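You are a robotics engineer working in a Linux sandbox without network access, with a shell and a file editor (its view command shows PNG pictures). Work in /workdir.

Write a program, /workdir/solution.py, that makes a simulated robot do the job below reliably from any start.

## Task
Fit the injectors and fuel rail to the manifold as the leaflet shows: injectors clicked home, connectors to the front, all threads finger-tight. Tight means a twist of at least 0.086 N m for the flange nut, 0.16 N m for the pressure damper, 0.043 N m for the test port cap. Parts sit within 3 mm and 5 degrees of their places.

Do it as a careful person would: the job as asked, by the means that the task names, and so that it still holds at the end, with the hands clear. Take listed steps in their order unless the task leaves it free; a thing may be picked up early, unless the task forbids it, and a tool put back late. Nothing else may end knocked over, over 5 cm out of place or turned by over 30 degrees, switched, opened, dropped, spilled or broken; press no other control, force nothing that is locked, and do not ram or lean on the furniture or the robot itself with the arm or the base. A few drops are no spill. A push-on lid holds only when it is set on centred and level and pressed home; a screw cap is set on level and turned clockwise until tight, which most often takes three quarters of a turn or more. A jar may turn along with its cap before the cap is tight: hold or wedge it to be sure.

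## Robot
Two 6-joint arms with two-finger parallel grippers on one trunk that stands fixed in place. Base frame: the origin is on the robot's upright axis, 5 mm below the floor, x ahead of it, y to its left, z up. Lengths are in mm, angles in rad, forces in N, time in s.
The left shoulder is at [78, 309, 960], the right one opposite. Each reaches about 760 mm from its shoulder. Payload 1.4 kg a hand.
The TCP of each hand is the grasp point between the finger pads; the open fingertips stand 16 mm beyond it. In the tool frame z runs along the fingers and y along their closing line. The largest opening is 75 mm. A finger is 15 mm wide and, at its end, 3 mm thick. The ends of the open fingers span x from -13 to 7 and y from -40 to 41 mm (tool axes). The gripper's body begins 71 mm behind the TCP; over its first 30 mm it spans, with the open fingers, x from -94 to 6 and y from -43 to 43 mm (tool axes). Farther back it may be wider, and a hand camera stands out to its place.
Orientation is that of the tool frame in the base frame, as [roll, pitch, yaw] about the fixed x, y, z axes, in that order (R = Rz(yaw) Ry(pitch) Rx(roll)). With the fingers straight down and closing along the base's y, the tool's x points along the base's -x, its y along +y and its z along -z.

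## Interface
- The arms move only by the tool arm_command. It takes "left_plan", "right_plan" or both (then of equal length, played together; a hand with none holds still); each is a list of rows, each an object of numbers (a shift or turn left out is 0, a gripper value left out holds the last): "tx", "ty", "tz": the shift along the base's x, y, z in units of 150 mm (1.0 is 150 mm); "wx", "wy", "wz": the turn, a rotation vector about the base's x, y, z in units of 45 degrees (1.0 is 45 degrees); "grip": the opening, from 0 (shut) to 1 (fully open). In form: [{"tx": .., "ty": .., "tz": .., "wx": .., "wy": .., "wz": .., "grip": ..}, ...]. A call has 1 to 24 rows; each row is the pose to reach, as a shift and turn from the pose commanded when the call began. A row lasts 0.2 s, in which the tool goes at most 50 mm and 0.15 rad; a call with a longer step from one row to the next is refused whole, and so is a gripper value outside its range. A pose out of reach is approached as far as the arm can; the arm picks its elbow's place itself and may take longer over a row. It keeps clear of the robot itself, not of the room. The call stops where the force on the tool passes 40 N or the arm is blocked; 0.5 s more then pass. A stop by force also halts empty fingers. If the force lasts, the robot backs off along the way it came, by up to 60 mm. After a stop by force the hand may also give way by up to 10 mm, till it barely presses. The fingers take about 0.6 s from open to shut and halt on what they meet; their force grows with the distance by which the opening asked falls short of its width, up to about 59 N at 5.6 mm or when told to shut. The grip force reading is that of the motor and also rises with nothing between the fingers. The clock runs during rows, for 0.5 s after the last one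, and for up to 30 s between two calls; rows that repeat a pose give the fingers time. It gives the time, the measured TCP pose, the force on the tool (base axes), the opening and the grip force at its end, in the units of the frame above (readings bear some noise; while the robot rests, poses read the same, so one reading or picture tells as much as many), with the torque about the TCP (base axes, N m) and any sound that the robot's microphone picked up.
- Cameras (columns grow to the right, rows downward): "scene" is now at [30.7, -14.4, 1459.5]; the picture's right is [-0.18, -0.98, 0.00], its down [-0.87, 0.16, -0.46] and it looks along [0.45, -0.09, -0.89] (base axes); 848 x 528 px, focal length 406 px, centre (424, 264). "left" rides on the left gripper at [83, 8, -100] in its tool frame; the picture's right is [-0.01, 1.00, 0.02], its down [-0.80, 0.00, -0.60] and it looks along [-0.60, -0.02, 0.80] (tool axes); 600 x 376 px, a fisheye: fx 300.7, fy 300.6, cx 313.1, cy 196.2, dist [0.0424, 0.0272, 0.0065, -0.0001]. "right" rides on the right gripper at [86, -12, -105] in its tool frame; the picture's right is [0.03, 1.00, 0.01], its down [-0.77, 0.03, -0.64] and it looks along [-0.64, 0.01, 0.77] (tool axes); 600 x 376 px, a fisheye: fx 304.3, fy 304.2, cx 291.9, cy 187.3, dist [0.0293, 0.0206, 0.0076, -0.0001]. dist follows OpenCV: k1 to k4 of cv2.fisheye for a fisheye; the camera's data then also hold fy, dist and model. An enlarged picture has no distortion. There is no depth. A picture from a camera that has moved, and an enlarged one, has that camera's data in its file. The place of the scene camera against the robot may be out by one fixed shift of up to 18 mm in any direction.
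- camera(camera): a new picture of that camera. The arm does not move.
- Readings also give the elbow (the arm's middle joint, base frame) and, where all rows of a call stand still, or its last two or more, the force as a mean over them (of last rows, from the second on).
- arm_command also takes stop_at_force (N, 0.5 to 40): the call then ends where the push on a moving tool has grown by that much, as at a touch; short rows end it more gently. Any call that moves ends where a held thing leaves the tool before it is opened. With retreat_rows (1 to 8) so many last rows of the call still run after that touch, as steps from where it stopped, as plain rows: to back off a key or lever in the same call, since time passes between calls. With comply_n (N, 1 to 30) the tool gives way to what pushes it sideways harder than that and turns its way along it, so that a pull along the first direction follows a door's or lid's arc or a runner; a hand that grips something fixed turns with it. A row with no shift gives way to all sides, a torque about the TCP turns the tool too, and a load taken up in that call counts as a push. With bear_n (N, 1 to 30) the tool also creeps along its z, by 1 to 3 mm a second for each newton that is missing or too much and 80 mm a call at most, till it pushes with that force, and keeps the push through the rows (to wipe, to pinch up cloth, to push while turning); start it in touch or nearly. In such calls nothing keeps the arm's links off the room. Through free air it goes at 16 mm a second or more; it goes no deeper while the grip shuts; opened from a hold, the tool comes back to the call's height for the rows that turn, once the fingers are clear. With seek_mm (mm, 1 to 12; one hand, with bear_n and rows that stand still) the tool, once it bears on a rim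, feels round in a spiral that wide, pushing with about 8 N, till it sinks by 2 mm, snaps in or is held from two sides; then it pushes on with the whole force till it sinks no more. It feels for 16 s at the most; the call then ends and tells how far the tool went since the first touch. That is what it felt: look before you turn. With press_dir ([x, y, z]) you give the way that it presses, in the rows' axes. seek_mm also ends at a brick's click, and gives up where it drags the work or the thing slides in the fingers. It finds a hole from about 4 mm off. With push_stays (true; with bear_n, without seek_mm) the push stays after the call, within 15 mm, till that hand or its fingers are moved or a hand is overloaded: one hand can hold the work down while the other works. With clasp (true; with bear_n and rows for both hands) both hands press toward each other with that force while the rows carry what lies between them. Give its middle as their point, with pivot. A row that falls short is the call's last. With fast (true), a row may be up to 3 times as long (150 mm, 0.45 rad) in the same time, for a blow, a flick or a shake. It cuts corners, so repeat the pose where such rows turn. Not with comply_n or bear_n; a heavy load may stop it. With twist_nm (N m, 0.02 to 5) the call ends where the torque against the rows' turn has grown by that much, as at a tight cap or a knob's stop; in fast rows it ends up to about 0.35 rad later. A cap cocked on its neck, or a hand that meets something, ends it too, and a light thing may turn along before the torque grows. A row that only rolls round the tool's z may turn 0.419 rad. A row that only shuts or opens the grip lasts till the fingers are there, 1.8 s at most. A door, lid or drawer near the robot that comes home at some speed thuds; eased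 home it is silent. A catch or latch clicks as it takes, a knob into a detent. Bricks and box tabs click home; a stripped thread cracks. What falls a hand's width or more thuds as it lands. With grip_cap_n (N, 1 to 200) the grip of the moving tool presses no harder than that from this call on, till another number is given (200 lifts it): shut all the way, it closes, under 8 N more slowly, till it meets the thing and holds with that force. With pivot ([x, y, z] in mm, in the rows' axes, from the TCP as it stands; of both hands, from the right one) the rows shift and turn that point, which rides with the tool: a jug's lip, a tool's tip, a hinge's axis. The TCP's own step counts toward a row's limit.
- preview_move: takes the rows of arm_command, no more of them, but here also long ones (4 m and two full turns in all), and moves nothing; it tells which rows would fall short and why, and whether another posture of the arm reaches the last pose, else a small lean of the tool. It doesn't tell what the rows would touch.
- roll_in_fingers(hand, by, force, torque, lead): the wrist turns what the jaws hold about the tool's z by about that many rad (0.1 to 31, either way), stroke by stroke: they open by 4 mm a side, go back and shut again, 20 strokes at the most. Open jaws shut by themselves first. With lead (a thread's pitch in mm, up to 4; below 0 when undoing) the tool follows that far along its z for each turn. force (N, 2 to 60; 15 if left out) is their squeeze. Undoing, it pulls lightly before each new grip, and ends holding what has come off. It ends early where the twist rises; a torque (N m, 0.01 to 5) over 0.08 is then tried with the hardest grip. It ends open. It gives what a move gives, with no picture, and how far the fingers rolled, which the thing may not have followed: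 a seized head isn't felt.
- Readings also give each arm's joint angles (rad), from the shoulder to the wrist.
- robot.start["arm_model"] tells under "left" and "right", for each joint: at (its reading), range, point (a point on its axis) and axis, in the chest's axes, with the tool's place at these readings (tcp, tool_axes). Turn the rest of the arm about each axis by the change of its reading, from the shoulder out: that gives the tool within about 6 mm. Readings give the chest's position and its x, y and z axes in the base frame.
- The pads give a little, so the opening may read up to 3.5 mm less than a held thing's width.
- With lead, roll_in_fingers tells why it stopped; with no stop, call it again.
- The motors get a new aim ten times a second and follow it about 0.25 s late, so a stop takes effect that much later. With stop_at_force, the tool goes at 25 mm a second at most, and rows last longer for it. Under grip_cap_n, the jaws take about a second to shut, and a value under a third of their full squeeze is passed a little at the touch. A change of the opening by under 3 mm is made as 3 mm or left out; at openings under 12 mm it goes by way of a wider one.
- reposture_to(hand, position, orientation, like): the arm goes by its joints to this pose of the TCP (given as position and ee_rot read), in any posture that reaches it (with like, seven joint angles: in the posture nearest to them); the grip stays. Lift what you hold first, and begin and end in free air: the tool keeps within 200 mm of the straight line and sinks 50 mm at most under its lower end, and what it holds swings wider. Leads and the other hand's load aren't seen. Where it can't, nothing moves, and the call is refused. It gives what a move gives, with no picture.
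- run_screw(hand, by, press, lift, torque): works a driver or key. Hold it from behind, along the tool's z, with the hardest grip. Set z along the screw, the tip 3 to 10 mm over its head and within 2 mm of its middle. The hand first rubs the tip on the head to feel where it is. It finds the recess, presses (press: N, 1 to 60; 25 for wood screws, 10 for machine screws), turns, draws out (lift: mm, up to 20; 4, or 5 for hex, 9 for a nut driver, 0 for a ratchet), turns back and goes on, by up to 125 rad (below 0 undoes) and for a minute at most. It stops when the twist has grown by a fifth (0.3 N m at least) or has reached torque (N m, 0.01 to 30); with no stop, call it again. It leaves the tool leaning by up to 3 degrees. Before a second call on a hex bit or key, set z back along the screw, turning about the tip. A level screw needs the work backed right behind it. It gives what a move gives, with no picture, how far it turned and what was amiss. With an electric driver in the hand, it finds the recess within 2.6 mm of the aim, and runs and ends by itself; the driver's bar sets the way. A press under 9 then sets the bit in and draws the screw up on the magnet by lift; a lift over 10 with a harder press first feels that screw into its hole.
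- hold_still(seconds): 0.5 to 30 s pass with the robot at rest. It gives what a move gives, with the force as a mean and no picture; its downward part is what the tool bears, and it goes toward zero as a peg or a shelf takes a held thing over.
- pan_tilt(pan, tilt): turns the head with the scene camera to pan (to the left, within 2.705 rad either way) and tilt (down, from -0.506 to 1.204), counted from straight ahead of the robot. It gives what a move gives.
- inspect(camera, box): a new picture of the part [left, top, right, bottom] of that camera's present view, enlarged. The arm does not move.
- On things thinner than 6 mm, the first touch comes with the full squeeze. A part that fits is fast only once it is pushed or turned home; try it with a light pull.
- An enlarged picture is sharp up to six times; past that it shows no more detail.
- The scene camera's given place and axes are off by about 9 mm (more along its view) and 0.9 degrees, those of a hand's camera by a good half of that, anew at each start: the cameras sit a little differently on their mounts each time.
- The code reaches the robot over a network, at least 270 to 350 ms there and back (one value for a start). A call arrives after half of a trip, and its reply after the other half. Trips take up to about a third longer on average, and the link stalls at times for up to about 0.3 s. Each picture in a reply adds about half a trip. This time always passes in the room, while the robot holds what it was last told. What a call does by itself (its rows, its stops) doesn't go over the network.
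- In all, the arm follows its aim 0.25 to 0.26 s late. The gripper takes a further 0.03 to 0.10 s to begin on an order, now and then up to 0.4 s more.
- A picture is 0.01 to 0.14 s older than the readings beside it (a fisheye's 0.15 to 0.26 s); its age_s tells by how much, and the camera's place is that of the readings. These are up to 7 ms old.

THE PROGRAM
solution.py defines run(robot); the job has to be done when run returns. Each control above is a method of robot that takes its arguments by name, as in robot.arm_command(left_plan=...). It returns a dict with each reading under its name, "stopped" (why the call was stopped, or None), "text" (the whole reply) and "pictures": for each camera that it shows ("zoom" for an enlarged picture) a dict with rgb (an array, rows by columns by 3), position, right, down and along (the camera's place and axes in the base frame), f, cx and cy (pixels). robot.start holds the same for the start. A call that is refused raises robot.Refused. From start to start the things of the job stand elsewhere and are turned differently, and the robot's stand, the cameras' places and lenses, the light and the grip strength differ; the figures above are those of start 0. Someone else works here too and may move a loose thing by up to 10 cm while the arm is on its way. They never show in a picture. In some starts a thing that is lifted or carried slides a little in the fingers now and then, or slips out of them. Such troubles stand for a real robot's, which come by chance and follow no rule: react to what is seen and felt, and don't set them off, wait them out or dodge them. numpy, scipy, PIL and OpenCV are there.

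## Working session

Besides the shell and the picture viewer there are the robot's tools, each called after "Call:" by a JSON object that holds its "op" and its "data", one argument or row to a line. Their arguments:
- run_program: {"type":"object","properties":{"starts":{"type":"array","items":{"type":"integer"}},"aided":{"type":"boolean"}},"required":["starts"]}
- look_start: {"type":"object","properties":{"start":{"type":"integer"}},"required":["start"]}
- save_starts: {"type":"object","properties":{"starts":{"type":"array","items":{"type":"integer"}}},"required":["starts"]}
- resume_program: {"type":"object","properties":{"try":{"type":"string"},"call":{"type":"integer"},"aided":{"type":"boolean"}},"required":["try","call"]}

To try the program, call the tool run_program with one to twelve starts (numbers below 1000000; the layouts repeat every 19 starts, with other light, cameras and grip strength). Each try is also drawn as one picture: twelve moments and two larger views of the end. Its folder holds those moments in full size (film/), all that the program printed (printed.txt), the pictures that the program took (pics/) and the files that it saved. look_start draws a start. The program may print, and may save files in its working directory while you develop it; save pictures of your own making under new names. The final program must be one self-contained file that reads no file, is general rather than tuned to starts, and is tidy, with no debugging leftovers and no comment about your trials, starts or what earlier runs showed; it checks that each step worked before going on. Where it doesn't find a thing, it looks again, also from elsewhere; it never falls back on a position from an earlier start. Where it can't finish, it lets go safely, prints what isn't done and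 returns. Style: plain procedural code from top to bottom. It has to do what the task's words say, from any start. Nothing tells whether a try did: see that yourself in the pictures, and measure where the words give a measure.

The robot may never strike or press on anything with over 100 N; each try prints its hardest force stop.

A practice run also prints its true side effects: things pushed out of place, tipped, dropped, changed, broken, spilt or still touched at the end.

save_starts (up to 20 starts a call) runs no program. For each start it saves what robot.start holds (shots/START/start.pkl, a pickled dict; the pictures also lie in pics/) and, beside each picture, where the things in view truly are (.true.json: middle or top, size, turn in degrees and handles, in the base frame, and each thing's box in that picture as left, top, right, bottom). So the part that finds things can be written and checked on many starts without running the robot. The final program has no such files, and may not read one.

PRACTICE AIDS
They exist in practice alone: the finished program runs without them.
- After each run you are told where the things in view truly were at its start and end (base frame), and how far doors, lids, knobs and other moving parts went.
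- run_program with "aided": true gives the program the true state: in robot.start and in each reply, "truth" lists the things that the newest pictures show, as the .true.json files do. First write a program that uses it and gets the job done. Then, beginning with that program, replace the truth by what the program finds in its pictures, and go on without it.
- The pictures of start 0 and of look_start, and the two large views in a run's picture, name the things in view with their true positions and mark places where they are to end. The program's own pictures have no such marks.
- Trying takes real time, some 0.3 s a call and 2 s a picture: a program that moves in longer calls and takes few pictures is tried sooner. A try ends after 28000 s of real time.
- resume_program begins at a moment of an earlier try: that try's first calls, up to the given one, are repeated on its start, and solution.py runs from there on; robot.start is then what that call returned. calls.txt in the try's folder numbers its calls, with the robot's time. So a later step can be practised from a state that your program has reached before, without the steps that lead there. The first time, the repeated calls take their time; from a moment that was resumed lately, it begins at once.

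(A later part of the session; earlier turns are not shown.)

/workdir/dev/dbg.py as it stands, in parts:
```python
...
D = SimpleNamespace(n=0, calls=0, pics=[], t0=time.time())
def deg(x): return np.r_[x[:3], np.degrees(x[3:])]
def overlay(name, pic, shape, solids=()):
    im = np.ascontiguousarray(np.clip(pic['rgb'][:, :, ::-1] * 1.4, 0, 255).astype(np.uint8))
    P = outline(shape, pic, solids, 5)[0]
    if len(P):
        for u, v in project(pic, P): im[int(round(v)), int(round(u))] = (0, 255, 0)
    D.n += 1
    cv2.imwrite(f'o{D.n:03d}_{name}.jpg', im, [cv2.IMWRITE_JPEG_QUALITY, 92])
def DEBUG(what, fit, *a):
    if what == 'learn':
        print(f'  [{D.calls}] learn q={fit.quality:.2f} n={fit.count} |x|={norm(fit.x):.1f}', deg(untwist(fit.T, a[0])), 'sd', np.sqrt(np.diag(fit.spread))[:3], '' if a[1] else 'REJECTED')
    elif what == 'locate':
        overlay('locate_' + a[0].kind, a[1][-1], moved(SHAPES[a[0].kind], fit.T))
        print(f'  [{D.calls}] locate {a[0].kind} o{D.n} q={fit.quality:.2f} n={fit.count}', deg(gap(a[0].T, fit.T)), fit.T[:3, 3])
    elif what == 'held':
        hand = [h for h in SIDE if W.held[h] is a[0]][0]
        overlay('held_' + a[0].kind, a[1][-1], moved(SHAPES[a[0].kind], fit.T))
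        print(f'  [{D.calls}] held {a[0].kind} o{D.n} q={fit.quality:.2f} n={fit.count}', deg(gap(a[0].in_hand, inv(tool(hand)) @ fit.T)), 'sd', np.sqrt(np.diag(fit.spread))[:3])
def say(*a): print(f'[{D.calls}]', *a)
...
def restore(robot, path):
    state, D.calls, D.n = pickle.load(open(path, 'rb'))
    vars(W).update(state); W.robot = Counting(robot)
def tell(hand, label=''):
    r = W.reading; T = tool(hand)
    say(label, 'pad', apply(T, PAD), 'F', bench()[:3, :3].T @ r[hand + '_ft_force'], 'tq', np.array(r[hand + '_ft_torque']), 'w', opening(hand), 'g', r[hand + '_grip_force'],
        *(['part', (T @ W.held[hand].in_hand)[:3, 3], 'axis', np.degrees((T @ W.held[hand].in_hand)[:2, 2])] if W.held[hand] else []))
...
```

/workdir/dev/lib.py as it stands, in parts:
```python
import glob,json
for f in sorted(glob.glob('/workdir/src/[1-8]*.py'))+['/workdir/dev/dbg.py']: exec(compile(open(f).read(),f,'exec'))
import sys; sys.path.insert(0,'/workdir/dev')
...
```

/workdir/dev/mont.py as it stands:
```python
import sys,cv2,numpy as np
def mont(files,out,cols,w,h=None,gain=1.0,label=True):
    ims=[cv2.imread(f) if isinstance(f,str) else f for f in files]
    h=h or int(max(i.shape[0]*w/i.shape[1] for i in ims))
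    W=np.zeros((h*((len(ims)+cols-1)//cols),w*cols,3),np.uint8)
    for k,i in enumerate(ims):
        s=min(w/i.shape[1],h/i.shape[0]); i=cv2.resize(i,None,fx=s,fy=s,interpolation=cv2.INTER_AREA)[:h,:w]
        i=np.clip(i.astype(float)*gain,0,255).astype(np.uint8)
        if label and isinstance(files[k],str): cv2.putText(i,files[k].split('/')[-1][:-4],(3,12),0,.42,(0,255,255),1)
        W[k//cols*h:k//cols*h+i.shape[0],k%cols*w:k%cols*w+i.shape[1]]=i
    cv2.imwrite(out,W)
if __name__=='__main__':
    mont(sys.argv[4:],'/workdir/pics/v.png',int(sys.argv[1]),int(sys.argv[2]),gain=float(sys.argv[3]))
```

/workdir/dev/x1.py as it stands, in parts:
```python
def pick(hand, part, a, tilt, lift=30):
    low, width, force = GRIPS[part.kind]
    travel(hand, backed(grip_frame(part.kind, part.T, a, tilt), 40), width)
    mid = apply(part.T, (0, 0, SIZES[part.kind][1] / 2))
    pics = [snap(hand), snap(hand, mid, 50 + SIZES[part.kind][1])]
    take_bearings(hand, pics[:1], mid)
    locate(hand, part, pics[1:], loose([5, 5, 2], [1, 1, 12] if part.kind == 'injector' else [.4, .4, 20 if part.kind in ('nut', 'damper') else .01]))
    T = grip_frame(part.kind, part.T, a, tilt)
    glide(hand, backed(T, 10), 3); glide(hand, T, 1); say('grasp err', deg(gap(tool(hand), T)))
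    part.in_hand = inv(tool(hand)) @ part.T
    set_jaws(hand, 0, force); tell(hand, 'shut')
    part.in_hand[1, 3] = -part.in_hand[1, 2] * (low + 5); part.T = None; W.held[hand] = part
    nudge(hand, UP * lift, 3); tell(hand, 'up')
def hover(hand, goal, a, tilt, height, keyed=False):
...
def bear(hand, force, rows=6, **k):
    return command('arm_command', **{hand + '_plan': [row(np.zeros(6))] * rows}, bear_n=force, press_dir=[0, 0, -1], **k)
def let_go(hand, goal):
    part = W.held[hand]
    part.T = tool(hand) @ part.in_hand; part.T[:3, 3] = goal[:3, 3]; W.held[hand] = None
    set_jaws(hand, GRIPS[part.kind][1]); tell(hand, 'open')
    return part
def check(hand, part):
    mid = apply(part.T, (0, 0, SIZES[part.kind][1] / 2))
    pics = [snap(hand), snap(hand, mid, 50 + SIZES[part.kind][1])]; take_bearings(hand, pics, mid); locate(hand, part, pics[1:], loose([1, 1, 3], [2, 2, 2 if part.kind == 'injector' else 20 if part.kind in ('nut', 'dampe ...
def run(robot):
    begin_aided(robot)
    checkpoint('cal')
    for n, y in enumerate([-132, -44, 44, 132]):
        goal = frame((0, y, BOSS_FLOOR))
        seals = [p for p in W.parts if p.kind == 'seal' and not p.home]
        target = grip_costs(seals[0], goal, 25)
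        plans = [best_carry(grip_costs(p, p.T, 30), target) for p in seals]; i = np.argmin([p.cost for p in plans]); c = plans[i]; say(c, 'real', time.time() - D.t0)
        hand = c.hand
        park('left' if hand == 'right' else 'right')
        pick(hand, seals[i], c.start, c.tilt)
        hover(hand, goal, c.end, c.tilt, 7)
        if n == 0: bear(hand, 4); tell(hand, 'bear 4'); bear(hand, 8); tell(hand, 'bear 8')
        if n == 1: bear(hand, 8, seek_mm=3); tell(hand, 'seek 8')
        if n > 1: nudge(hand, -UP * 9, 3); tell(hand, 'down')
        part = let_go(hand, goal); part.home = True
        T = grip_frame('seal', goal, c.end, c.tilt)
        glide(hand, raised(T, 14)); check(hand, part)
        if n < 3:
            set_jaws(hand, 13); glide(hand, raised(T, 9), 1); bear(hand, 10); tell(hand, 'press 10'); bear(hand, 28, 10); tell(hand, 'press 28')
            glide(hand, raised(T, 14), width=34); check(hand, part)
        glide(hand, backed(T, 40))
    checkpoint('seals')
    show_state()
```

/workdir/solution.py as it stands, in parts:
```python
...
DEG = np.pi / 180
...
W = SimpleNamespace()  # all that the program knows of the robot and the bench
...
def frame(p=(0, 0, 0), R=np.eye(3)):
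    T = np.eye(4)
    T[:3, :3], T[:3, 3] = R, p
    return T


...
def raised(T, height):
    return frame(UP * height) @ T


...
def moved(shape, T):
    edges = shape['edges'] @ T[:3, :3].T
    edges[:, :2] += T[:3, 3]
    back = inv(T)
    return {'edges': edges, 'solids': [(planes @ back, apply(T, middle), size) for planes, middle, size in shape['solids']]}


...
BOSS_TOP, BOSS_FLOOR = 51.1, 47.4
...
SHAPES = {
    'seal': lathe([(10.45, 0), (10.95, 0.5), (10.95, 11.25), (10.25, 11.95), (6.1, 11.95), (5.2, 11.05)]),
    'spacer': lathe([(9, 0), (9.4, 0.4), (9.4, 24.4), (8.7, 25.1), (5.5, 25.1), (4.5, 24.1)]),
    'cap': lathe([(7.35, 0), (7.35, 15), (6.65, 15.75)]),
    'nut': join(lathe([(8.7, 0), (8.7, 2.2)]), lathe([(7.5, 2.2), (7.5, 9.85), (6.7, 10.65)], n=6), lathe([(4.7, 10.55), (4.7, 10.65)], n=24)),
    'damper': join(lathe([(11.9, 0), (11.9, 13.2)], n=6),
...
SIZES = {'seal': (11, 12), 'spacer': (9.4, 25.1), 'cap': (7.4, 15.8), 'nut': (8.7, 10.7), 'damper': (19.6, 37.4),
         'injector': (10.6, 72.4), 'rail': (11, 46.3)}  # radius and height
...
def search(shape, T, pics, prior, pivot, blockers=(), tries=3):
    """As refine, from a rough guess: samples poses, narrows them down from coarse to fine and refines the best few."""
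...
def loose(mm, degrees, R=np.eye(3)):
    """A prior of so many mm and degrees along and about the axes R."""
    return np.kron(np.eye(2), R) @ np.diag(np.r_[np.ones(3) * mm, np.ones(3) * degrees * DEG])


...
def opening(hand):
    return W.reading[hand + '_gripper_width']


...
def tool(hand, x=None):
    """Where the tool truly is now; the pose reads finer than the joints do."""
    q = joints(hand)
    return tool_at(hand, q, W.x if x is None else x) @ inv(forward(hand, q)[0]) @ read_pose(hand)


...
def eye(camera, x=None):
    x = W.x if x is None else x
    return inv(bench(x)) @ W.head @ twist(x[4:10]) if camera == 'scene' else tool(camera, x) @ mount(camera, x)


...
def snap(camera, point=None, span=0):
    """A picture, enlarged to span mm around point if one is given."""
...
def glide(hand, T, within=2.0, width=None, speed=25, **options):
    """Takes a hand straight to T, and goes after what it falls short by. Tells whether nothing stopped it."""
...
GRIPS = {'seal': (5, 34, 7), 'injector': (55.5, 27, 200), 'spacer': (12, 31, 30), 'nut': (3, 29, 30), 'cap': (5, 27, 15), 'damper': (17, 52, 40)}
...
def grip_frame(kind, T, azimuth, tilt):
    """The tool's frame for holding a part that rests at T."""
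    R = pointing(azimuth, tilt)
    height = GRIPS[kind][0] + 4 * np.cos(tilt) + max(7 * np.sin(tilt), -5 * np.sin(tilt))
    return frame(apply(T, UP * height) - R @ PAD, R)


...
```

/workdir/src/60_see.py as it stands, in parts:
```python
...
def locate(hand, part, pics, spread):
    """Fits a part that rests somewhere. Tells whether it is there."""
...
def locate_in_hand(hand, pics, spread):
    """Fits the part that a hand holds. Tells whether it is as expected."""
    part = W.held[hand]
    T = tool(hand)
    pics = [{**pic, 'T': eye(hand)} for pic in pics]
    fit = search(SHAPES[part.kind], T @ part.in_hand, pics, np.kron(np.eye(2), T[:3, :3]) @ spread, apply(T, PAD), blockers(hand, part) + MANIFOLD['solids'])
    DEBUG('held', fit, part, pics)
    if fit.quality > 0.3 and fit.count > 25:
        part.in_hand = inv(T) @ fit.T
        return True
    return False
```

```bash
cd /workdir && grep -v "learn" runs/010_start4/printed.txt | cut -c1-190 | head -n 80; python dev/mont.py 6 260 1 runs/010_start4/o*.jpg
```

```text
[40] bench [405.68  41.91 743.76] -0.9702829129792963 sd [4.26 4.19 4.02] true [417.5   43.29 743.  ] -1.0
[40] left off [ 0.16  0.12 -0.48  1.01 -1.1  -1.84] slope [-0.04  0.14 -0.1   0.05 -0.34 -0.02] sag [ 0.    0.67  1.41  3.2   4.03 -0.  ] mount [-5.33 -2.59  4.04 -0.36  0.05  0.41] foot [-4
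[40] right off [0.26 0.1  0.37 2.43 1.06 0.69] slope [-0.19  0.03  0.02 -0.    0.02  0.06] sag [0.   0.64 1.64 2.72 3.43 0.01] mount [-2.97 -2.03 -6.82  0.3  -0.84  0.29] foot [ 1.88 -1.36  
[40] CHECKPOINT cal real 44
[40] namespace(cost=np.float64(0.4179652703607729), hand='right', tilt=np.float64(0.0), start=np.float64(1.3089969389957472), end=np.float64(4.974188368183839)) real 44.5886709690094
  [43] locate seal o1 q=0.74 n=556 [-1.6  -1.66 -0.01  0.22 -0.05 -0.  ] [ -42.73 -366.72   -0.01]
[48] grasp err [ 0.36  0.13  0.56 -0.05  0.09 -0.1 ]
[49] shut pad [ -42.09 -367.04    9.2 ] F [ 0.71 -0.59  0.  ] tq [-0.01  0.03  0.  ] w 19.9 g 9.2
[50] up pad [ -43.02 -365.87   38.89] F [-0.81  0.49 -1.5 ] tq [-0.01 -0.02  0.02] w 19.9 g 9.5 part [ -42.98 -365.63   30.45] axis [ 0.1  -0.24]
  [54] held seal o2 q=0.45 n=352 [-1.29 -0.02  1.55  0.51  0.03 -0.  ] sd [0.14 0.27 0.36]
[54] hover err [ -2.42   2.73 -12.42   0.38  -0.11  -0.  ]
  [57] held seal o3 q=0.44 n=355 [-0.39 -0.01  0.51  0.38 -0.25 -0.  ] sd [0.13 0.26 0.37]
[57] hover err [-0.3   0.29  0.72  0.37 -0.27  0.  ]
  [62] held seal o4 q=0.47 n=354 [-0.25  0.    0.27  0.38 -0.27 -0.  ] sd [0.13 0.25 0.36]
[62] hover err [ 0.41 -0.65  0.28  0.14 -0.16  0.  ]
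[62] hover pad [  -1.08 -129.4    64.9 ] F [0.9  0.21 0.4 ] tq [ 0.03  0.01 -0.01] w 19.9 g 8.8 part [  -0.41 -131.35   54.12] axis [0.16 0.14]
[63] bear 4 pad [  -1.4  -129.81   59.8 ] F [-2.07 -1.53  4.4 ] tq [-0.01 -0.02 -0.06] w 19.9 g 8.9 part [  -0.72 -131.76   49.01] axis [0.16 0.14]
[64] bear 8 pad [  -1.38 -129.81   58.45] F [-2.46 -2.44  6.8 ] tq [-0.05  0.02  0.01] w 19.9 g 9.1 part [  -0.76 -131.75   47.66] axis [0.47 0.1 ]
[65] open pad [  -1.4  -128.84   55.09] F [ 0.41 -0.49  0.3 ] tq [0.03 0.05 0.01] w 34.0 g 0.1
  [69] locate seal o5 q=0.61 n=544 [-0.5   1.56  3.31  4.35  0.29 -0.  ] [  -0.5  -130.44   50.71]
[74] press 10 pad [  -0.59 -131.01   63.13] F [ 0.25 -2.8  10.5 ] tq [-0.04  0.07 -0.04] w 12.9 g 0.0
[75] press 28 pad [  -2.33 -131.67   58.05] F [ 0.12 -7.4  26.8 ] tq [ 0.    0.06 -0.01] w 12.9 g 0.2
  [81] locate seal o6 q=0.64 n=495 [ 0.1   0.25 -0.69  6.29  1.86 -0.  ] [  -0.4  -130.19   50.02]
[82] namespace(cost=np.float64(0.25924175959787477), hand='right', tilt=np.float64(0.17453292519943295), start=np.float64(0.0), end=np.float64(1.5707963267948966)) real 87.32381963729858
  [85] locate seal o7 q=0.74 n=537 [-0.96 -0.24  0.74 -0.11 -0.34 -0.  ] [  39.9  -306.86    0.74]
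[87] grasp err [-0.11  0.04  0.5   0.02  0.11 -0.04]
[88] shut pad [  40.23 -306.38   10.2 ] F [ 0.51 -0.49  0.4 ] tq [ 0.    0.   -0.02] w 19.9 g 7.9
[89] up pad [  40.72 -307.01   39.5 ] F [ 0.59  0.41 -0.8 ] tq [ 0.01 -0.05 -0.01] w 19.9 g 8.5 part [  40.64 -307.04   29.84] axis [-0.3   0.12]
  [93] held seal o8 q=0.56 n=319 [-0.41  0.13  1.88  0.26  0.02 -0.  ] sd [0.08 0.36 0.34]
[93] hover err [ -1.38  -1.61 -10.66  -0.09   0.05   0.  ]
  [98] held seal o9 q=0.58 n=322 [-0.75  0.13  0.88  0.16 -0.45 -0.  ] sd [0.07 0.36 0.34]
[98] hover err [-0.53 -1.04 -0.09 -0.55  0.25 -0.  ]
  [101] held seal o10 q=0.59 n=324 [-0.27  0.04  0.31  0.1  -0.18 -0.  ] sd [0.07 0.34 0.34]
[101] hover err [ 0.16  0.84  0.9   0.09 -0.11 -0.  ]
[101] hover pad [  0.29 -46.49  65.96] F [1.08 1.32 0.8 ] tq [-0.01  0.05  0.  ] w 19.9 g 8.3 part [ -0.16 -44.84  53.5 ] axis [0.11 0.09]
[102]   text: the right tool went since the first touch: [-0.2, 0.3, -5.0]
[102] seek 8 pad [ -1.84 -44.13  53.47] F [-1.56 -2.33  7.5 ] tq [-0.03  0.02  0.07] w 20.1 g 8.4 part [ -2.05 -42.47  41.  ] axis [-0.94  0.05]
[103] open pad [  3.71 -43.61  53.94] F [-0.66 -2.41  6.3 ] tq [-0.08  0.08  0.04] w 33.8 g 0.2
  [107] locate seal o11 q=0.21 n=475 [-0.06 -0.44  1.47 -3.05 -2.12  0.  ] [ -0.06 -44.44  48.87]
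[112] press 10 pad [  0.58 -45.1   62.42] F [-3.07 -1.85 10.  ] tq [-0.11 -0.01  0.01] w 12.9 g 0.0
[113] press 28 pad [ -1.4  -46.93  57.5 ] F [-1.59 -0.33 27.3 ] tq [-0.25  0.18  0.03] w 12.9 g 0.1
  [118] locate seal o12 q=0.70 n=468 [  1.96   0.19   2.36   1.14 -12.19  -0.  ] [  1.96 -43.81  49.76]
[119] namespace(cost=np.float64(0.4367803653979581), hand='right', tilt=np.float64(0.3490658503988659), start=np.float64(0.2617993877991494), end=np.float64(0.7853981633974483)) real 139.573
  [122] locate seal o13 q=0.75 n=491 [-2.17 -0.64  0.43 -0.02 -0.12  0.  ] [  19.37 -231.59    0.43]
[124] grasp err [ 0.44 -0.49  0.42  0.01  0.1  -0.16]
[125] shut pad [  19.27 -230.77   11.16] F [ 1.01 -0.38  1.2 ] tq [-0.03 -0.04  0.  ] w 19.8 g 7.6
[126] up pad [  18.96 -231.37   38.81] F [ 0.6   0.01 -1.3 ] tq [-0.01 -0.06 -0.02] w 19.8 g 7.2 part [  19.22 -231.31   28.07] axis [0.03 0.07]
  [129] held seal o14 q=0.55 n=317 [-1.05  0.08  0.74  0.37  0.08 -0.  ] sd [0.26 0.33 0.26]
[129] hover err [ -1.97  -2.35 -18.27  -0.09   0.5   -0.  ]
  [135] held seal o15 q=0.56 n=320 [-0.81  0.09  0.93  0.21 -0.41 -0.  ] sd [0.25 0.32 0.26]
[135] hover err [-1.27 -0.57  0.74 -0.04  0.45 -0.  ]
  [140] held seal o16 q=0.61 n=319 [-0.23  0.05  0.23  0.08 -0.13 -0.  ] sd [0.24 0.31 0.26]
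[140] hover err [ 0.19  0.7   1.47 -0.03 -0.09 -0.  ]
[140] hover pad [-1.9  41.07 64.76] F [-0.8  -0.21 -0.1 ] tq [ 0.    0.02 -0.03] w 19.8 g 7.6 part [-0.19 43.3  52.93] axis [ 0.09 -0.03]
[141] down pad [-2.32 41.03 59.97] F [0.89 0.42 3.8 ] tq [-0.16  0.03  0.01] w 19.8 g 7.1 part [-0.6  43.32 48.15] axis [ 0.03 -0.31]
[142] open pad [-3.06 40.02 57.06] F [-1.07 -1.62  0.7 ] tq [-0.02 -0.02 -0.01] w 33.8 g 0.0
  [146] locate seal o17 q=0.23 n=432 [-0.92 -0.55  1.69 -1.26  4.68  0.  ] [-0.92 43.45 49.09]
[150] press 10 pad [ 0.43 44.32 64.6 ] F [ 0.4  -0.09 10.2 ] tq [-0.11  0.09  0.02] w 12.7 g 0.1
[151] press 28 pad [-0.27 43.29 57.05] F [-4.13 -4.07 27.3 ] tq [-0.25  0.22 -0.01] w 12.7 g 0.0
  [156] locate seal o18 q=0.73 n=400 [-0.29 -0.26  0.26 -0.49 -0.09  0.  ] [-0.29 43.74 47.66]
[157] namespace(cost=np.float64(0.4527692141369001), hand='left', tilt=np.float64(0.3490658503988659), start=np.float64(5.759586531581287), end=np.float64(5.497787143782138)) real 181.089235
  [162] locate seal o19 q=0.72 n=470 [ 1.76 -1.5  -1.93 -0.05  0.35 -0.  ] [186.67 263.48  -1.93]
[165] grasp err [-0.29  0.15  0.35 -0.07 -0.17  0.1 ]
[166] shut pad [186.49 263.67   7.87] F [ 2.8  -0.05  1.8 ] tq [ 0.   -0.01 -0.02] w 20.1 g 7.2
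[167] up pad [186.84 263.54  34.77] F [-0.49 -0.31 -0.9 ] tq [ 0.03 -0.03 -0.01] w 20.1 g 7.6 part [186.51 263.66  23.98] axis [0.41 0.13]
  [170] held seal o20 q=0.49 n=322 [-2.23  0.23  0.84  0.07  0.05  0.  ] sd [0.29 0.3  0.27]
[170] hover err [  0.45   2.13 -15.92  -0.11   0.04   0.  ]
  [175] held seal o21 q=0.50 n=323 [-0.62  0.03  0.76 -0.18 -0.25  0.  ] sd [0.29 0.3  0.27]
[175] hover err [-0.97  0.13  1.03  0.19  0.24  0.  ]
  [180] held seal o22 q=0.48 n=324 [-0.16  0.09  0.16 -0.21 -0.23  0.  ] sd [0.29 0.3  0.28]
[180] hover err [ 0.09  0.07  0.26  0.1   0.2  -0.  ]
[180] hover pad [ -2.5  133.9   65.57] F [ 1.3  -0.28 -1.2 ] tq [ 0.02  0.02 -0.02] w 20.1 g 7.5 part [ -0.09 131.93  54.14] axis [-0.2  0.1]
[181] down pad [ -1.36 133.62  60.13] F [-1.   -0.12  5.7 ] tq [ 0.   -0.03  0.  ] w 20.1 g 7.4 part [  1.11 131.62  48.72] axis [-0.48  0.22]
[182] open pad [ -0.83 133.81  60.62] F [-0.31  0.39  1.5 ] tq [0.02 0.02 0.01] w 34.0 g 0.0
  [186] locate seal o23 q=0.69 n=490 [-0.12  0.9   3.36  0.17  0.54  0.  ] [ -0.12 132.9   50.76]
[187] CHECKPOINT seals real 213
[187] bench [405.73  41.43 742.63] -0.9714125871151419 sd [4.22 4.16 3.46]
[187] left off [ 0.24  0.2   0.33  0.09 -1.06 -1.73] slope [-0.1   0.05 -0.12  0.02 -0.4  -0.04] sag [ 0.    0.5   1.42  3.55  4.07 -0.  ] mount [-5.37 -2.65  4.01 -0.39  0.07  0.41] foot [-
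[187] right off [ 0.16 -0.14  0.8   2.36  0.96  0.67] slope [-0.16  0.08 -0.18  0.07  0.    0.1 ] sag [0.   0.53 1.99 3.66 4.15 0.01] mount [-3.1  -1.96 -6.81  0.33 -0.76  0.34] foot [ 3.04 
```

View /workdir/pics/v.png

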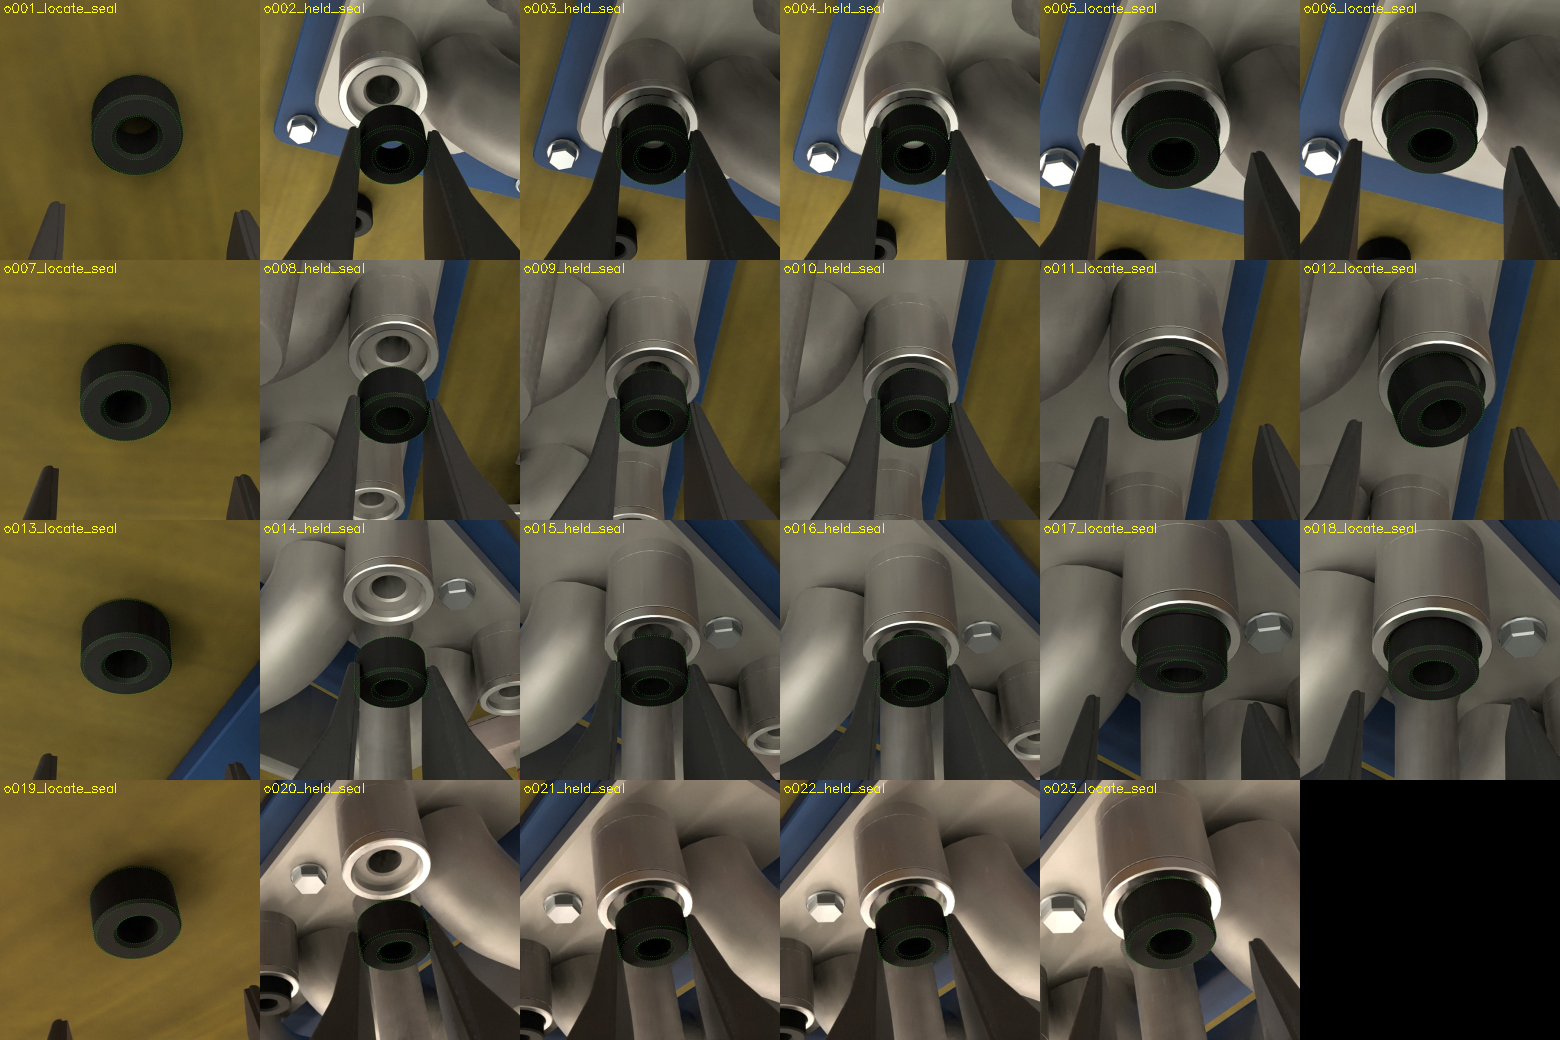

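```bash
cd /workdir && ls runs/009_start3/pics | head -80 | tr '\n' ' '; sed -n 50,60p runs/009_start3/calls.txt; python - <<'E'
import cv2,glob,numpy as np,sys
sys.path.insert(0,'dev')
from mont import mont
a=[cv2.imread(f) for f in ['runs/009_start3/o002_locate_seal.jpg','runs/009_start3/o003_held_seal.jpg','runs/010_start4/o002_held_seal.jpg']]
mont([cv2.resize(a[0][130:430,160:460],None,fx=2,fy=2),cv2.resize(a[1][180:480,150:450],None,fx=2,fy=2),cv2.resize(a[2][180:480,160:460],None,fx=2,fy=2)],'pics/v.png',3,520,gain=2.2)
E
```

```text
000_left.json 000_left.png 000_right.json 000_right.png 000_scene.json 000_scene.png 004_zoom.json 004_zoom.png 005_scene.json 005_scene.png 007_zoom.json 007_zoom.png 009_zoom.json 009_zoom.png 012_zoom.json 012_zoom.png 014_left.json 014_left.png 017_left.json 017_left.png 021_left.json 021_left.png 025_left.json 025_left.png 028_left.json 028_left.png 031_zoom.json 031_zoom.png 034_zoom.json 034_zoom.png 036_zoom.json 036_zoom.png 039_right.json 039_right.png 041_right.json 041_right.png 046_right.json 046_right.png 049_right.json 049_right.png 051_right.json 051_right.png 057_right.json 057_right.png 058_zoom.json 058_zoom.png 065_zoom.json 065_zoom.png 070_right.json 070_right.png 071_zoom.json 071_zoom.png 077_right.json 077_right.png 078_zoom.json 078_zoom.png 084_right.json 084_right.png 085_zoom.json 085_zoom.png 100_zoom.json 100_zoom.png 106_right.json 106_right.png 107_zoom.json 107_zoom.png 50 90.1 s arm_command
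51 90.4 s inspect
52 92.0 s arm_command
53 93.4 s arm_command
54 95.5 s arm_command
55 95.8 s camera
56 96.3 s inspect
57 98.3 s arm_command
58 99.3 s arm_command
59 100.3 s arm_command
60 101.3 s arm_command
```

View /workdir/pics/v.png

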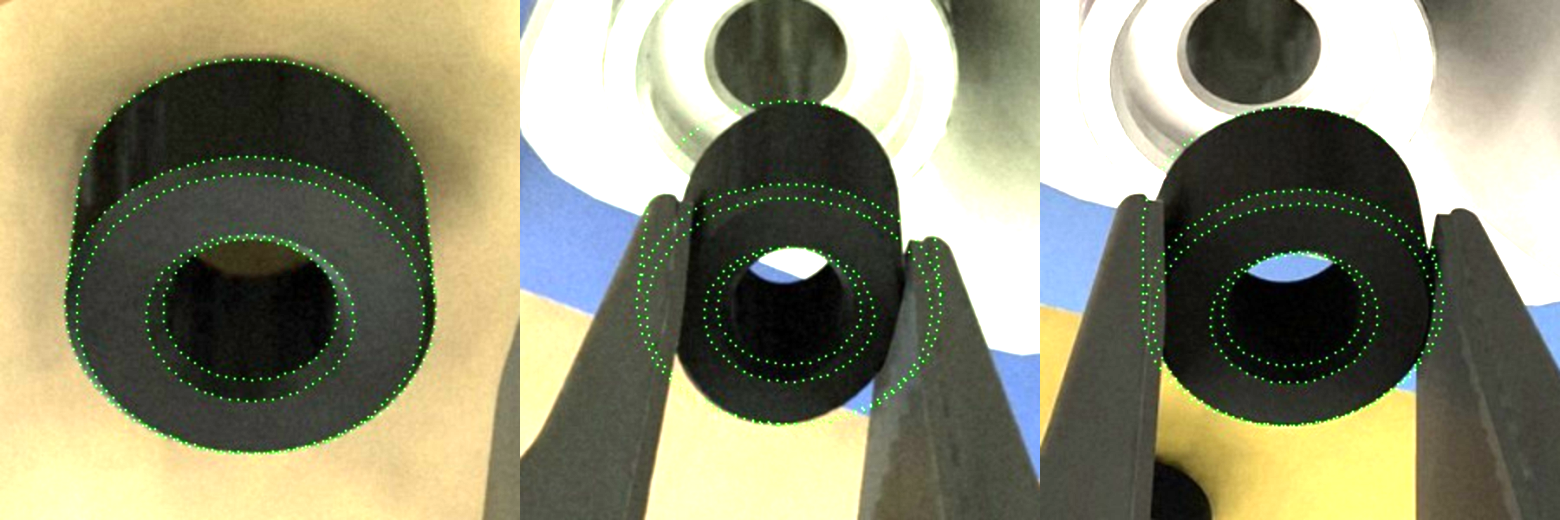

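```bash
cd /workdir && python - <<'E'
s=open('src/60_see.py').read()
s=s.replace('''    fit = search(SHAPES[part.kind], T @ part.in_hand, pics, np.kron''','''    shape = SHAPES[part.kind]
    if part.kind == 'seal':
        across = part.in_hand[1, :3]
        shape = moved(shape, frame(R=np.eye(3) - np.outer(across, across) * (1 - min(1, (opening(hand) + 0.3) / 21.9))))
    fit = search(shape, T @ part.in_hand, pics, np.kron''')
s=s.replace("DEBUG('held', fit, part, pics)","DEBUG('held', fit, part, pics, shape)")
open('src/60_see.py','w').write(s)
s=open('dev/dbg.py').read()
s=s.replace("overlay('held_' + a[0].kind, a[1][-1], moved(SHAPES[a[0].kind], fit.T))","overlay('held_' + a[0].kind, a[1][-1], moved(a[2], fit.T))")
s=s.replace("    if what == 'learn':\n        print(","    if what == 'learn':\n        if norm(fit.x) > 3.5 or not a[1] or VERBOSE: print(").replace("def deg(x)","VERBOSE = False\ndef deg(x)")
open('dev/dbg.py','w').write(s)
s=open('dev/x1.py').read()
s=s[:s.index('def run(')]
s=s.replace("    part.in_hand = inv(tool(hand)) @ part.T\n","    locate(hand, part, [snap(hand, mid, 40 + SIZES[part.kind][1])], loose(2, [1, 1, 2] if part.kind == 'injector' else [1, 1, 5 if part.kind in ('nut', 'damper') else .01]))\n    part.in_hand = inv(tool(hand)) @ part.T\n")
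open('dev/sk.py','w').write(s)
E
cat > dev/x2.py <<'E'
def run(robot):
    restore(robot, '/workdir/runs/010_start4/ck_cal.pkl')
    goal = frame((0, -132, BOSS_FLOOR))
    part = [p for p in W.parts if p.kind == 'seal'][3]
    hand, a, tilt = 'right', 0.0, 10 * DEG
    GRIPS['seal'] = (5, 34, 200)
    for mode, off in [('bear', (0, 1.5)), ('bear', (1.3, 0)), ('seek', (1.5, 0)), ('seek', (-1, -1.5)), ('bear', (-1.3, 0)), ('seek', (-1.5, 0))]:
        say('=====', mode, off)
        pick(hand, part, a, tilt)
        hover(hand, frame((*off, 0)) @ goal, a, tilt, 6)
        if mode == 'bear': bear(hand, 6)
        else: bear(hand, 8, seek_mm=3)
        tell(hand, mode)
        let_go(hand, goal)
        glide(hand, raised(grip_frame('seal', goal, a, tilt), 14), 5); check(hand, part); say('tilt', np.degrees(part.T[:2, 2]))
        part.T = frame(part.T[:3, 3])
E
cat > mk.sh <<'E'
#!/bin/bash
# development build: src + debugging helpers + the given experiment files
cd /workdir && cat src/[1-8]*.py dev/dbg.py "$@" > solution.py && python -m py_compile solution.py && wc -l solution.py
E
./mk.sh dev/sk.py dev/x2.py
```

```text
970 solution.py
```

Call:
{"op": "resume_program", "data": {
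  "try": "010_start4",
  "call": 40
}}

```text
start 4: the program crashed; ended at 186 s after 88 calls; force stops 2, the hardest at 59 N; side effects: none; picture: runs/011_start4/film.png
truly, at the start (base frame, mm): injector seal middle [435.0, -188.0, 749.0], turned -23.0 degrees; injector seal middle [370.0, -321.0, 749.0], turned 144.0 degrees; injector seal middle [607.0, 305.0, 749.0], turned -89.0 degrees; injector seal middle [453.0, -264.0, 749.0], turned 109.0 degrees; fuel rail middle [331.0, 50.0, 771.0], turned -91.0 degrees; rail spacer middle [620.0, -113.0, 755.0], turned -72.0 degrees; orange injector middle [367.0, 297.0, 785.0], turned -161.0 degrees; orange injector middle [415.0, 297.0, 785.0], turned -173.0 degrees; orange injector middle [458.0, 296.0, 785.0], turned -155.0 degrees; orange injector middle [506.0, 296.0, 785.0], turned -169.0 degrees; flange nut middle [568.0, 496.0, 748.0], turned 116.0 degrees; flange nut middle [360.0, 474.0, 748.0], turned -111.0 degrees; pressure damper middle [566.0, -135.0, 761.0], turned -78.0 degrees; test port cap middle [389.0, 456.0, 751.0], turned -155.0 degrees
truly, at the end (base frame, mm): injector seal middle [435.0, -188.0, 749.0], turned -23.0 degrees; injector seal middle [370.0, -321.0, 749.0], turned 144.0 degrees; injector seal middle [607.0, 305.0, 749.0], turned -89.0 degrees; injector seal middle [347.0, -102.0, 749.0], turned -30.0 degrees; fuel rail middle [331.0, 50.0, 771.0], turned -91.0 degrees; rail spacer middle [548.0, -33.0, 755.0], turned -7.0 degrees; rail spacer middle [620.0, -113.0, 755.0], turned -72.0 degrees; orange injector middle [367.0, 297.0, 785.0], turned -161.0 degrees; orange injector middle [415.0, 297.0, 785.0], turned -173.0 degrees; orange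 injector middle [458.0, 296.0, 785.0], turned -155.0 degrees; orange injector middle [506.0, 296.0, 785.0], turned -169.0 degrees; flange nut middle [568.0, 496.0, 748.0], turned 116.0 degrees; flange nut middle [360.0, 474.0, 748.0], turned -111.0 degrees; pressure damper middle [566.0, -135.0, 761.0], turned -78.0 degrees; test port cap middle [389.0, 456.0, 751.0], turned -155.0 degrees; leaflet middle [792.0, 67.0, 875.0], turned -91.0 degrees
9  -130.27   57.43] F [-2.78 -1.45  0.1 ] tq [-0.08  0.05 -0.03] w 0.0 g 41.0
[109] up pad [   0.42 -129.24   85.88] F [ 0.4   0.01 -2.5 ] tq [-0.02 -0.05  0.01] w 0.0 g 40.8 part [   2.02 -129.12   75.52] axis [-0.5  -0.65]
  [112] held seal o15 q=0.17 n=77 [-0.17 -0.1   0.06 -0.06 -0.01 -0.  ] sd [0.78 0.13 0.78]
[112] hover err [ -1.07  -2.58 -13.09  -0.98   0.54  -0.  ]
  [118] held seal o16 q=0.19 n=76 [ 0.06 -0.04  0.11 -0.06  0.05 -0.  ] sd [0.75 0.12 0.77]
[118] hover err [ 0.94  1.38  1.09  0.18 -0.24  0.  ]
  [121] held seal o17 q=0.21 n=72 [-0.16 -0.1   0.1  -0.07 -0.15 -0.  ] sd [0.76 0.12 0.77]
[121] hover err [ 0.02  0.9   0.02  0.14 -0.18  0.  ]
[121] hover pad [  -0.   -132.88   63.77] F [ 1.48  1.03 -0.5 ] tq [0.   0.04 0.02] w 0.0 g 41.2 part [   1.48 -132.9    53.38] axis [0.18 0.14]
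[122]   text: the right tool went since the first touch: [0.1, 0.3, 0.1]
[122] seek pad [   0.59 -134.11   47.73] F [-4.25 -3.17 11.2 ] tq [-0.05 -0.08  0.01] w 0.0 g 40.8 part [   2.03 -134.24   37.34] axis [0.4 0.6]
[123] open pad [   0.79 -133.87   47.91] F [-1.88 -1.33 11.  ] tq [-0.02  0.02  0.02] w 0.0 g 0.1
[125] stopped: stopped in row 1 (right hand): the force on the tool passed its limit at 57 N (the readings are from after the stop); the commanded pose is now the measured one
[125]   text: stops so far: 1, the hardest at 57 N
  [127] learn q=0.58 n=2380 |x|=3.8 [ 0.73 -0.69  1.57  0.06 -0.12 -0.07] sd [0.08 0.02 0.09] 
  [127] locate seal o18 q=0.00 n=0 [ 0.  0.  0. -0.  0.  0.] [   0.  -132.    47.4]
[127] tilt [0.4 0.6]
[127] ===== seek (-1, -1.5)
[128] stopped: stopped in row 2 (right hand): the force on the tool passed its limit at 59 N (the readings are from after the stop); the commanded pose is now the measured one
[128]   text: stops so far: 2, the hardest at 59 N
Traceback (most recent call last):
  File "solution.py", line 963, in run
    pick(hand, part, a, tilt)
    ~~~~^^^^^^^^^^^^^^^^^^^^^
  File "solution.py", line 921, in pick
    travel(hand, backed(grip_frame(part.kind, part.T, a, tilt), 40), width)
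    ~~~~~~^^^^^^^^^^^^^^^^^^^^^^^^^^^^^^^^^^^^^^^^^^^^^^^^^^^^^^^^^^^^^^^^^
  File "solution.py", line 687, in travel
    raise Trouble('the arm was stopped on its way')
<run_path>.Trouble: the arm was stopped on its way
```

```bash
cd /workdir && cut -c1-190 runs/011_start4/printed.txt | head -n 52; python dev/mont.py 6 260 1 runs/011_start4/o*.jpg
```

```text
[40] ===== bear (0, 1.5)
  [43] locate seal o1 q=0.74 n=538 [-1.37 -0.29  0.63 -0.09 -0.11  0.  ] [  39.49 -306.91    0.63]
[45] grasp err [ 0.07  0.17 -0.63 -0.08  0.19 -0.24]
  [46] locate seal o2 q=0.70 n=594 [-0.92  0.7  -0.58  0.03  0.18  0.  ] [  38.58 -306.22    0.04]
[47] shut pad [  39.58 -307.04   11.42] F [-0.39 -0.61  2.4 ] tq [0.   0.03 0.  ] w 16.3 g 52.9
[48] up pad [  39.13 -308.12   38.74] F [ 0.4   0.21 -2.4 ] tq [ 0.   -0.05 -0.02] w 16.3 g 53.1 part [  38.26 -308.13   27.36] axis [0.09 0.07]
  [51] held seal o3 q=0.38 n=472 [ 0.52  0.2  -0.55 -0.66 -0.21  0.  ] sd [0.35 0.07 0.33]
[51] hover err [  0.62   0.66 -13.53  -0.51  -0.13  -0.  ]
  [57] held seal o4 q=0.39 n=466 [ 0.73 -0.22 -0.74  0.03  0.5   0.  ] sd [0.38 0.07 0.35]
[57] hover err [-1.26  0.18 -1.63  0.01 -0.15 -0.  ]
  [60] held seal o5 q=0.40 n=485 [ 0.8  -0.24 -0.96  0.33  0.46 -0.  ] sd [0.36 0.06 0.32]
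[60] hover err [ 1.75  0.14 -0.28  0.6  -0.56  0.  ]
[60] hover pad [   1.49 -130.23   63.21] F [2.07 1.94 2.3 ] tq [-0.01 -0.04  0.03] w 16.3 g 53.2 part [  -1.75 -130.64   53.68] axis [0.56 0.6 ]
[61] bear pad [   0.76 -130.08   61.57] F [ 0.91 -0.48  8.6 ] tq [-0.06 -0.04 -0.01] w 16.3 g 52.8 part [  -2.52 -130.53   52.05] axis [0.78 0.82]
[62] open pad [   0.94 -135.99   60.37] F [ 0.87 -4.09  3.5 ] tq [ 0.35 -0.04 -0.14] w 33.8 g 0.1
  [67] locate seal o6 q=0.68 n=525 [  0.36   0.6    3.26   3.52 -10.55   0.  ] [   0.36 -131.4    50.66]
[67] tilt [-9.72 -2.69]
[67] ===== bear (1.3, 0)
  [70] locate seal o7 q=0.30 n=537 [-0.92  0.1  -0.07  0.15 -0.21  0.  ] [  -0.56 -131.29   50.59]
[76] grasp err [ 2.55 -0.09 -0.4  -0.38 -0.68 -0.33]
  [77] locate seal o8 q=0.06 n=502 [-0.59 -3.35 -2.27  0.48 -0.06  0.  ] [  -0.23 -134.75   48.39]
[78] shut pad [   4.32 -127.96   58.42] F [-3.53  1.84 24.4 ] tq [-0.37  0.02 -0.01] w 4.6 g 52.9
[79] up pad [   7.54 -133.5    75.97] F [ 4.05  3.17 -0.3 ] tq [0.03 0.02 0.03] w 4.0 g 53.8 part [  10.61 -133.87   65.54] axis [-2.07  1.77]
  [82] held seal o9 q=0.13 n=218 [ 0.59  0.45 -0.2  -0.06 -0.05  0.  ] sd [0.66 0.11 0.63]
[82] hover err [ -3.78   1.25 -11.76   0.91   1.07  -0.  ]
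  [88] learn q=0.54 n=2994 |x|=4.1 [-0.86 -0.41 -1.81 -0.09  0.14  0.07] sd [0.06 0.03 0.09] 
  [88] held seal o10 q=0.23 n=251 [ 2.06  1.04 -0.36 -0.56  1.    0.  ] sd [0.64 0.12 0.66]
[88] hover err [ 0.17 -0.39 -2.88 -0.2   0.14 -0.  ]
  [93] learn q=0.51 n=1352 |x|=4.1 [ 0.46 -1.16 -1.31 -0.1   0.06 -0.18] sd [0.07 0.03 0.1 ] 
  [93] held seal o11 q=0.24 n=218 [ 1.01  0.64 -0.43 -0.14  0.74  0.  ] sd [0.64 0.12 0.65]
[93] hover err [-0.33 -2.25 -1.65 -0.18  0.04  0.  ]
[93] hover pad [  -1.07 -129.78   65.59] F [-2.6  -0.25 22.3 ] tq [-0.43  0.02 -0.03] w 3.8 g 53.0 part [   1.63 -129.75   55.05] axis [-0.04 -0.18]
[94] bear pad [  -0.56 -128.78   67.  ] F [-2.68 -1.35  8.1 ] tq [-0.07  0.09  0.02] w 3.8 g 52.6 part [   2.15 -128.72   56.47] axis [-0.1  -0.34]
[95] open pad [   1.98 -130.33   66.84] F [-0.29 -0.41  6.8 ] tq [-0.07  0.   -0.03] w 33.8 g 0.6
  [98] learn q=0.29 n=2297 |x|=4.7 [-0.48  0.7   0.31  0.39 -0.17  0.17] sd [0.13 0.05 0.15] REJECTED
  [98] locate seal o12 q=0.29 n=441 [-2.13  2.55 -7.12  0.86 -4.44 -0.  ] [  -2.13 -129.45   40.28]
[98] tilt [-0.1  -0.34]
[98] ===== seek (1.5, 0)
  [101] learn q=0.60 n=1718 |x|=6.1 [-0.78  2.28  1.72  0.27 -0.07  0.22] sd [0.16 0.14 0.23] 
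  [101] locate seal o13 q=0.31 n=566 [-9.3  -0.77  0.55 -0.03  0.01 -0.  ] [  -9.3  -132.77   47.95]
[106] grasp err [ 1.41  1.48 -0.26  0.49 -0.51  0.04]
  [107] locate seal o14 q=0.29 n=520 [-3.3   1.   -4.34  0.11  0.21  0.  ] [  -3.3  -131.     43.06]
[108] shut pad [  -0.9  -130.27   57.43] F [-2.78 -1.45  0.1 ] tq [-0.08  0.05 -0.03] w 0.0 g 41.0
[109] up pad [   0.42 -129.24   85.88] F [ 0.4   0.01 -2.5 ] tq [-0.02 -0.05  0.01] w 0.0 g 40.8 part [   2.02 -129.12   75.52] axis [-0.5  -0.65]
  [112] held seal o15 q=0.17 n=77 [-0.17 -0.1   0.06 -0.06 -0.01 -0.  ] sd [0.78 0.13 0.78]
[112] hover err [ -1.07  -2.58 -13.09  -0.98   0.54  -0.  ]
  [118] held seal o16 q=0.19 n=76 [ 0.06 -0.04  0.11 -0.06  0.05 -0.  ] sd [0.75 0.12 0.77]
[118] hover err [ 0.94  1.38  1.09  0.18 -0.24  0.  ]
  [121] held seal o17 q=0.21 n=72 [-0.16 -0.1   0.1  -0.07 -0.15 -0.  ] sd [0.76 0.12 0.77]
[121] hover err [ 0.02  0.9   0.02  0.14 -0.18  0.  ]
[121] hover pad [  -0.   -132.88   63.77] F [ 1.48  1.03 -0.5 ] tq [0.   0.04 0.02] w 0.0 g 41.2 part [   1.48 -132.9    53.38] axis [0.18 0.14]
[122]   text: the right tool went since the first touch: [0.1, 0.3, 0.1]
```

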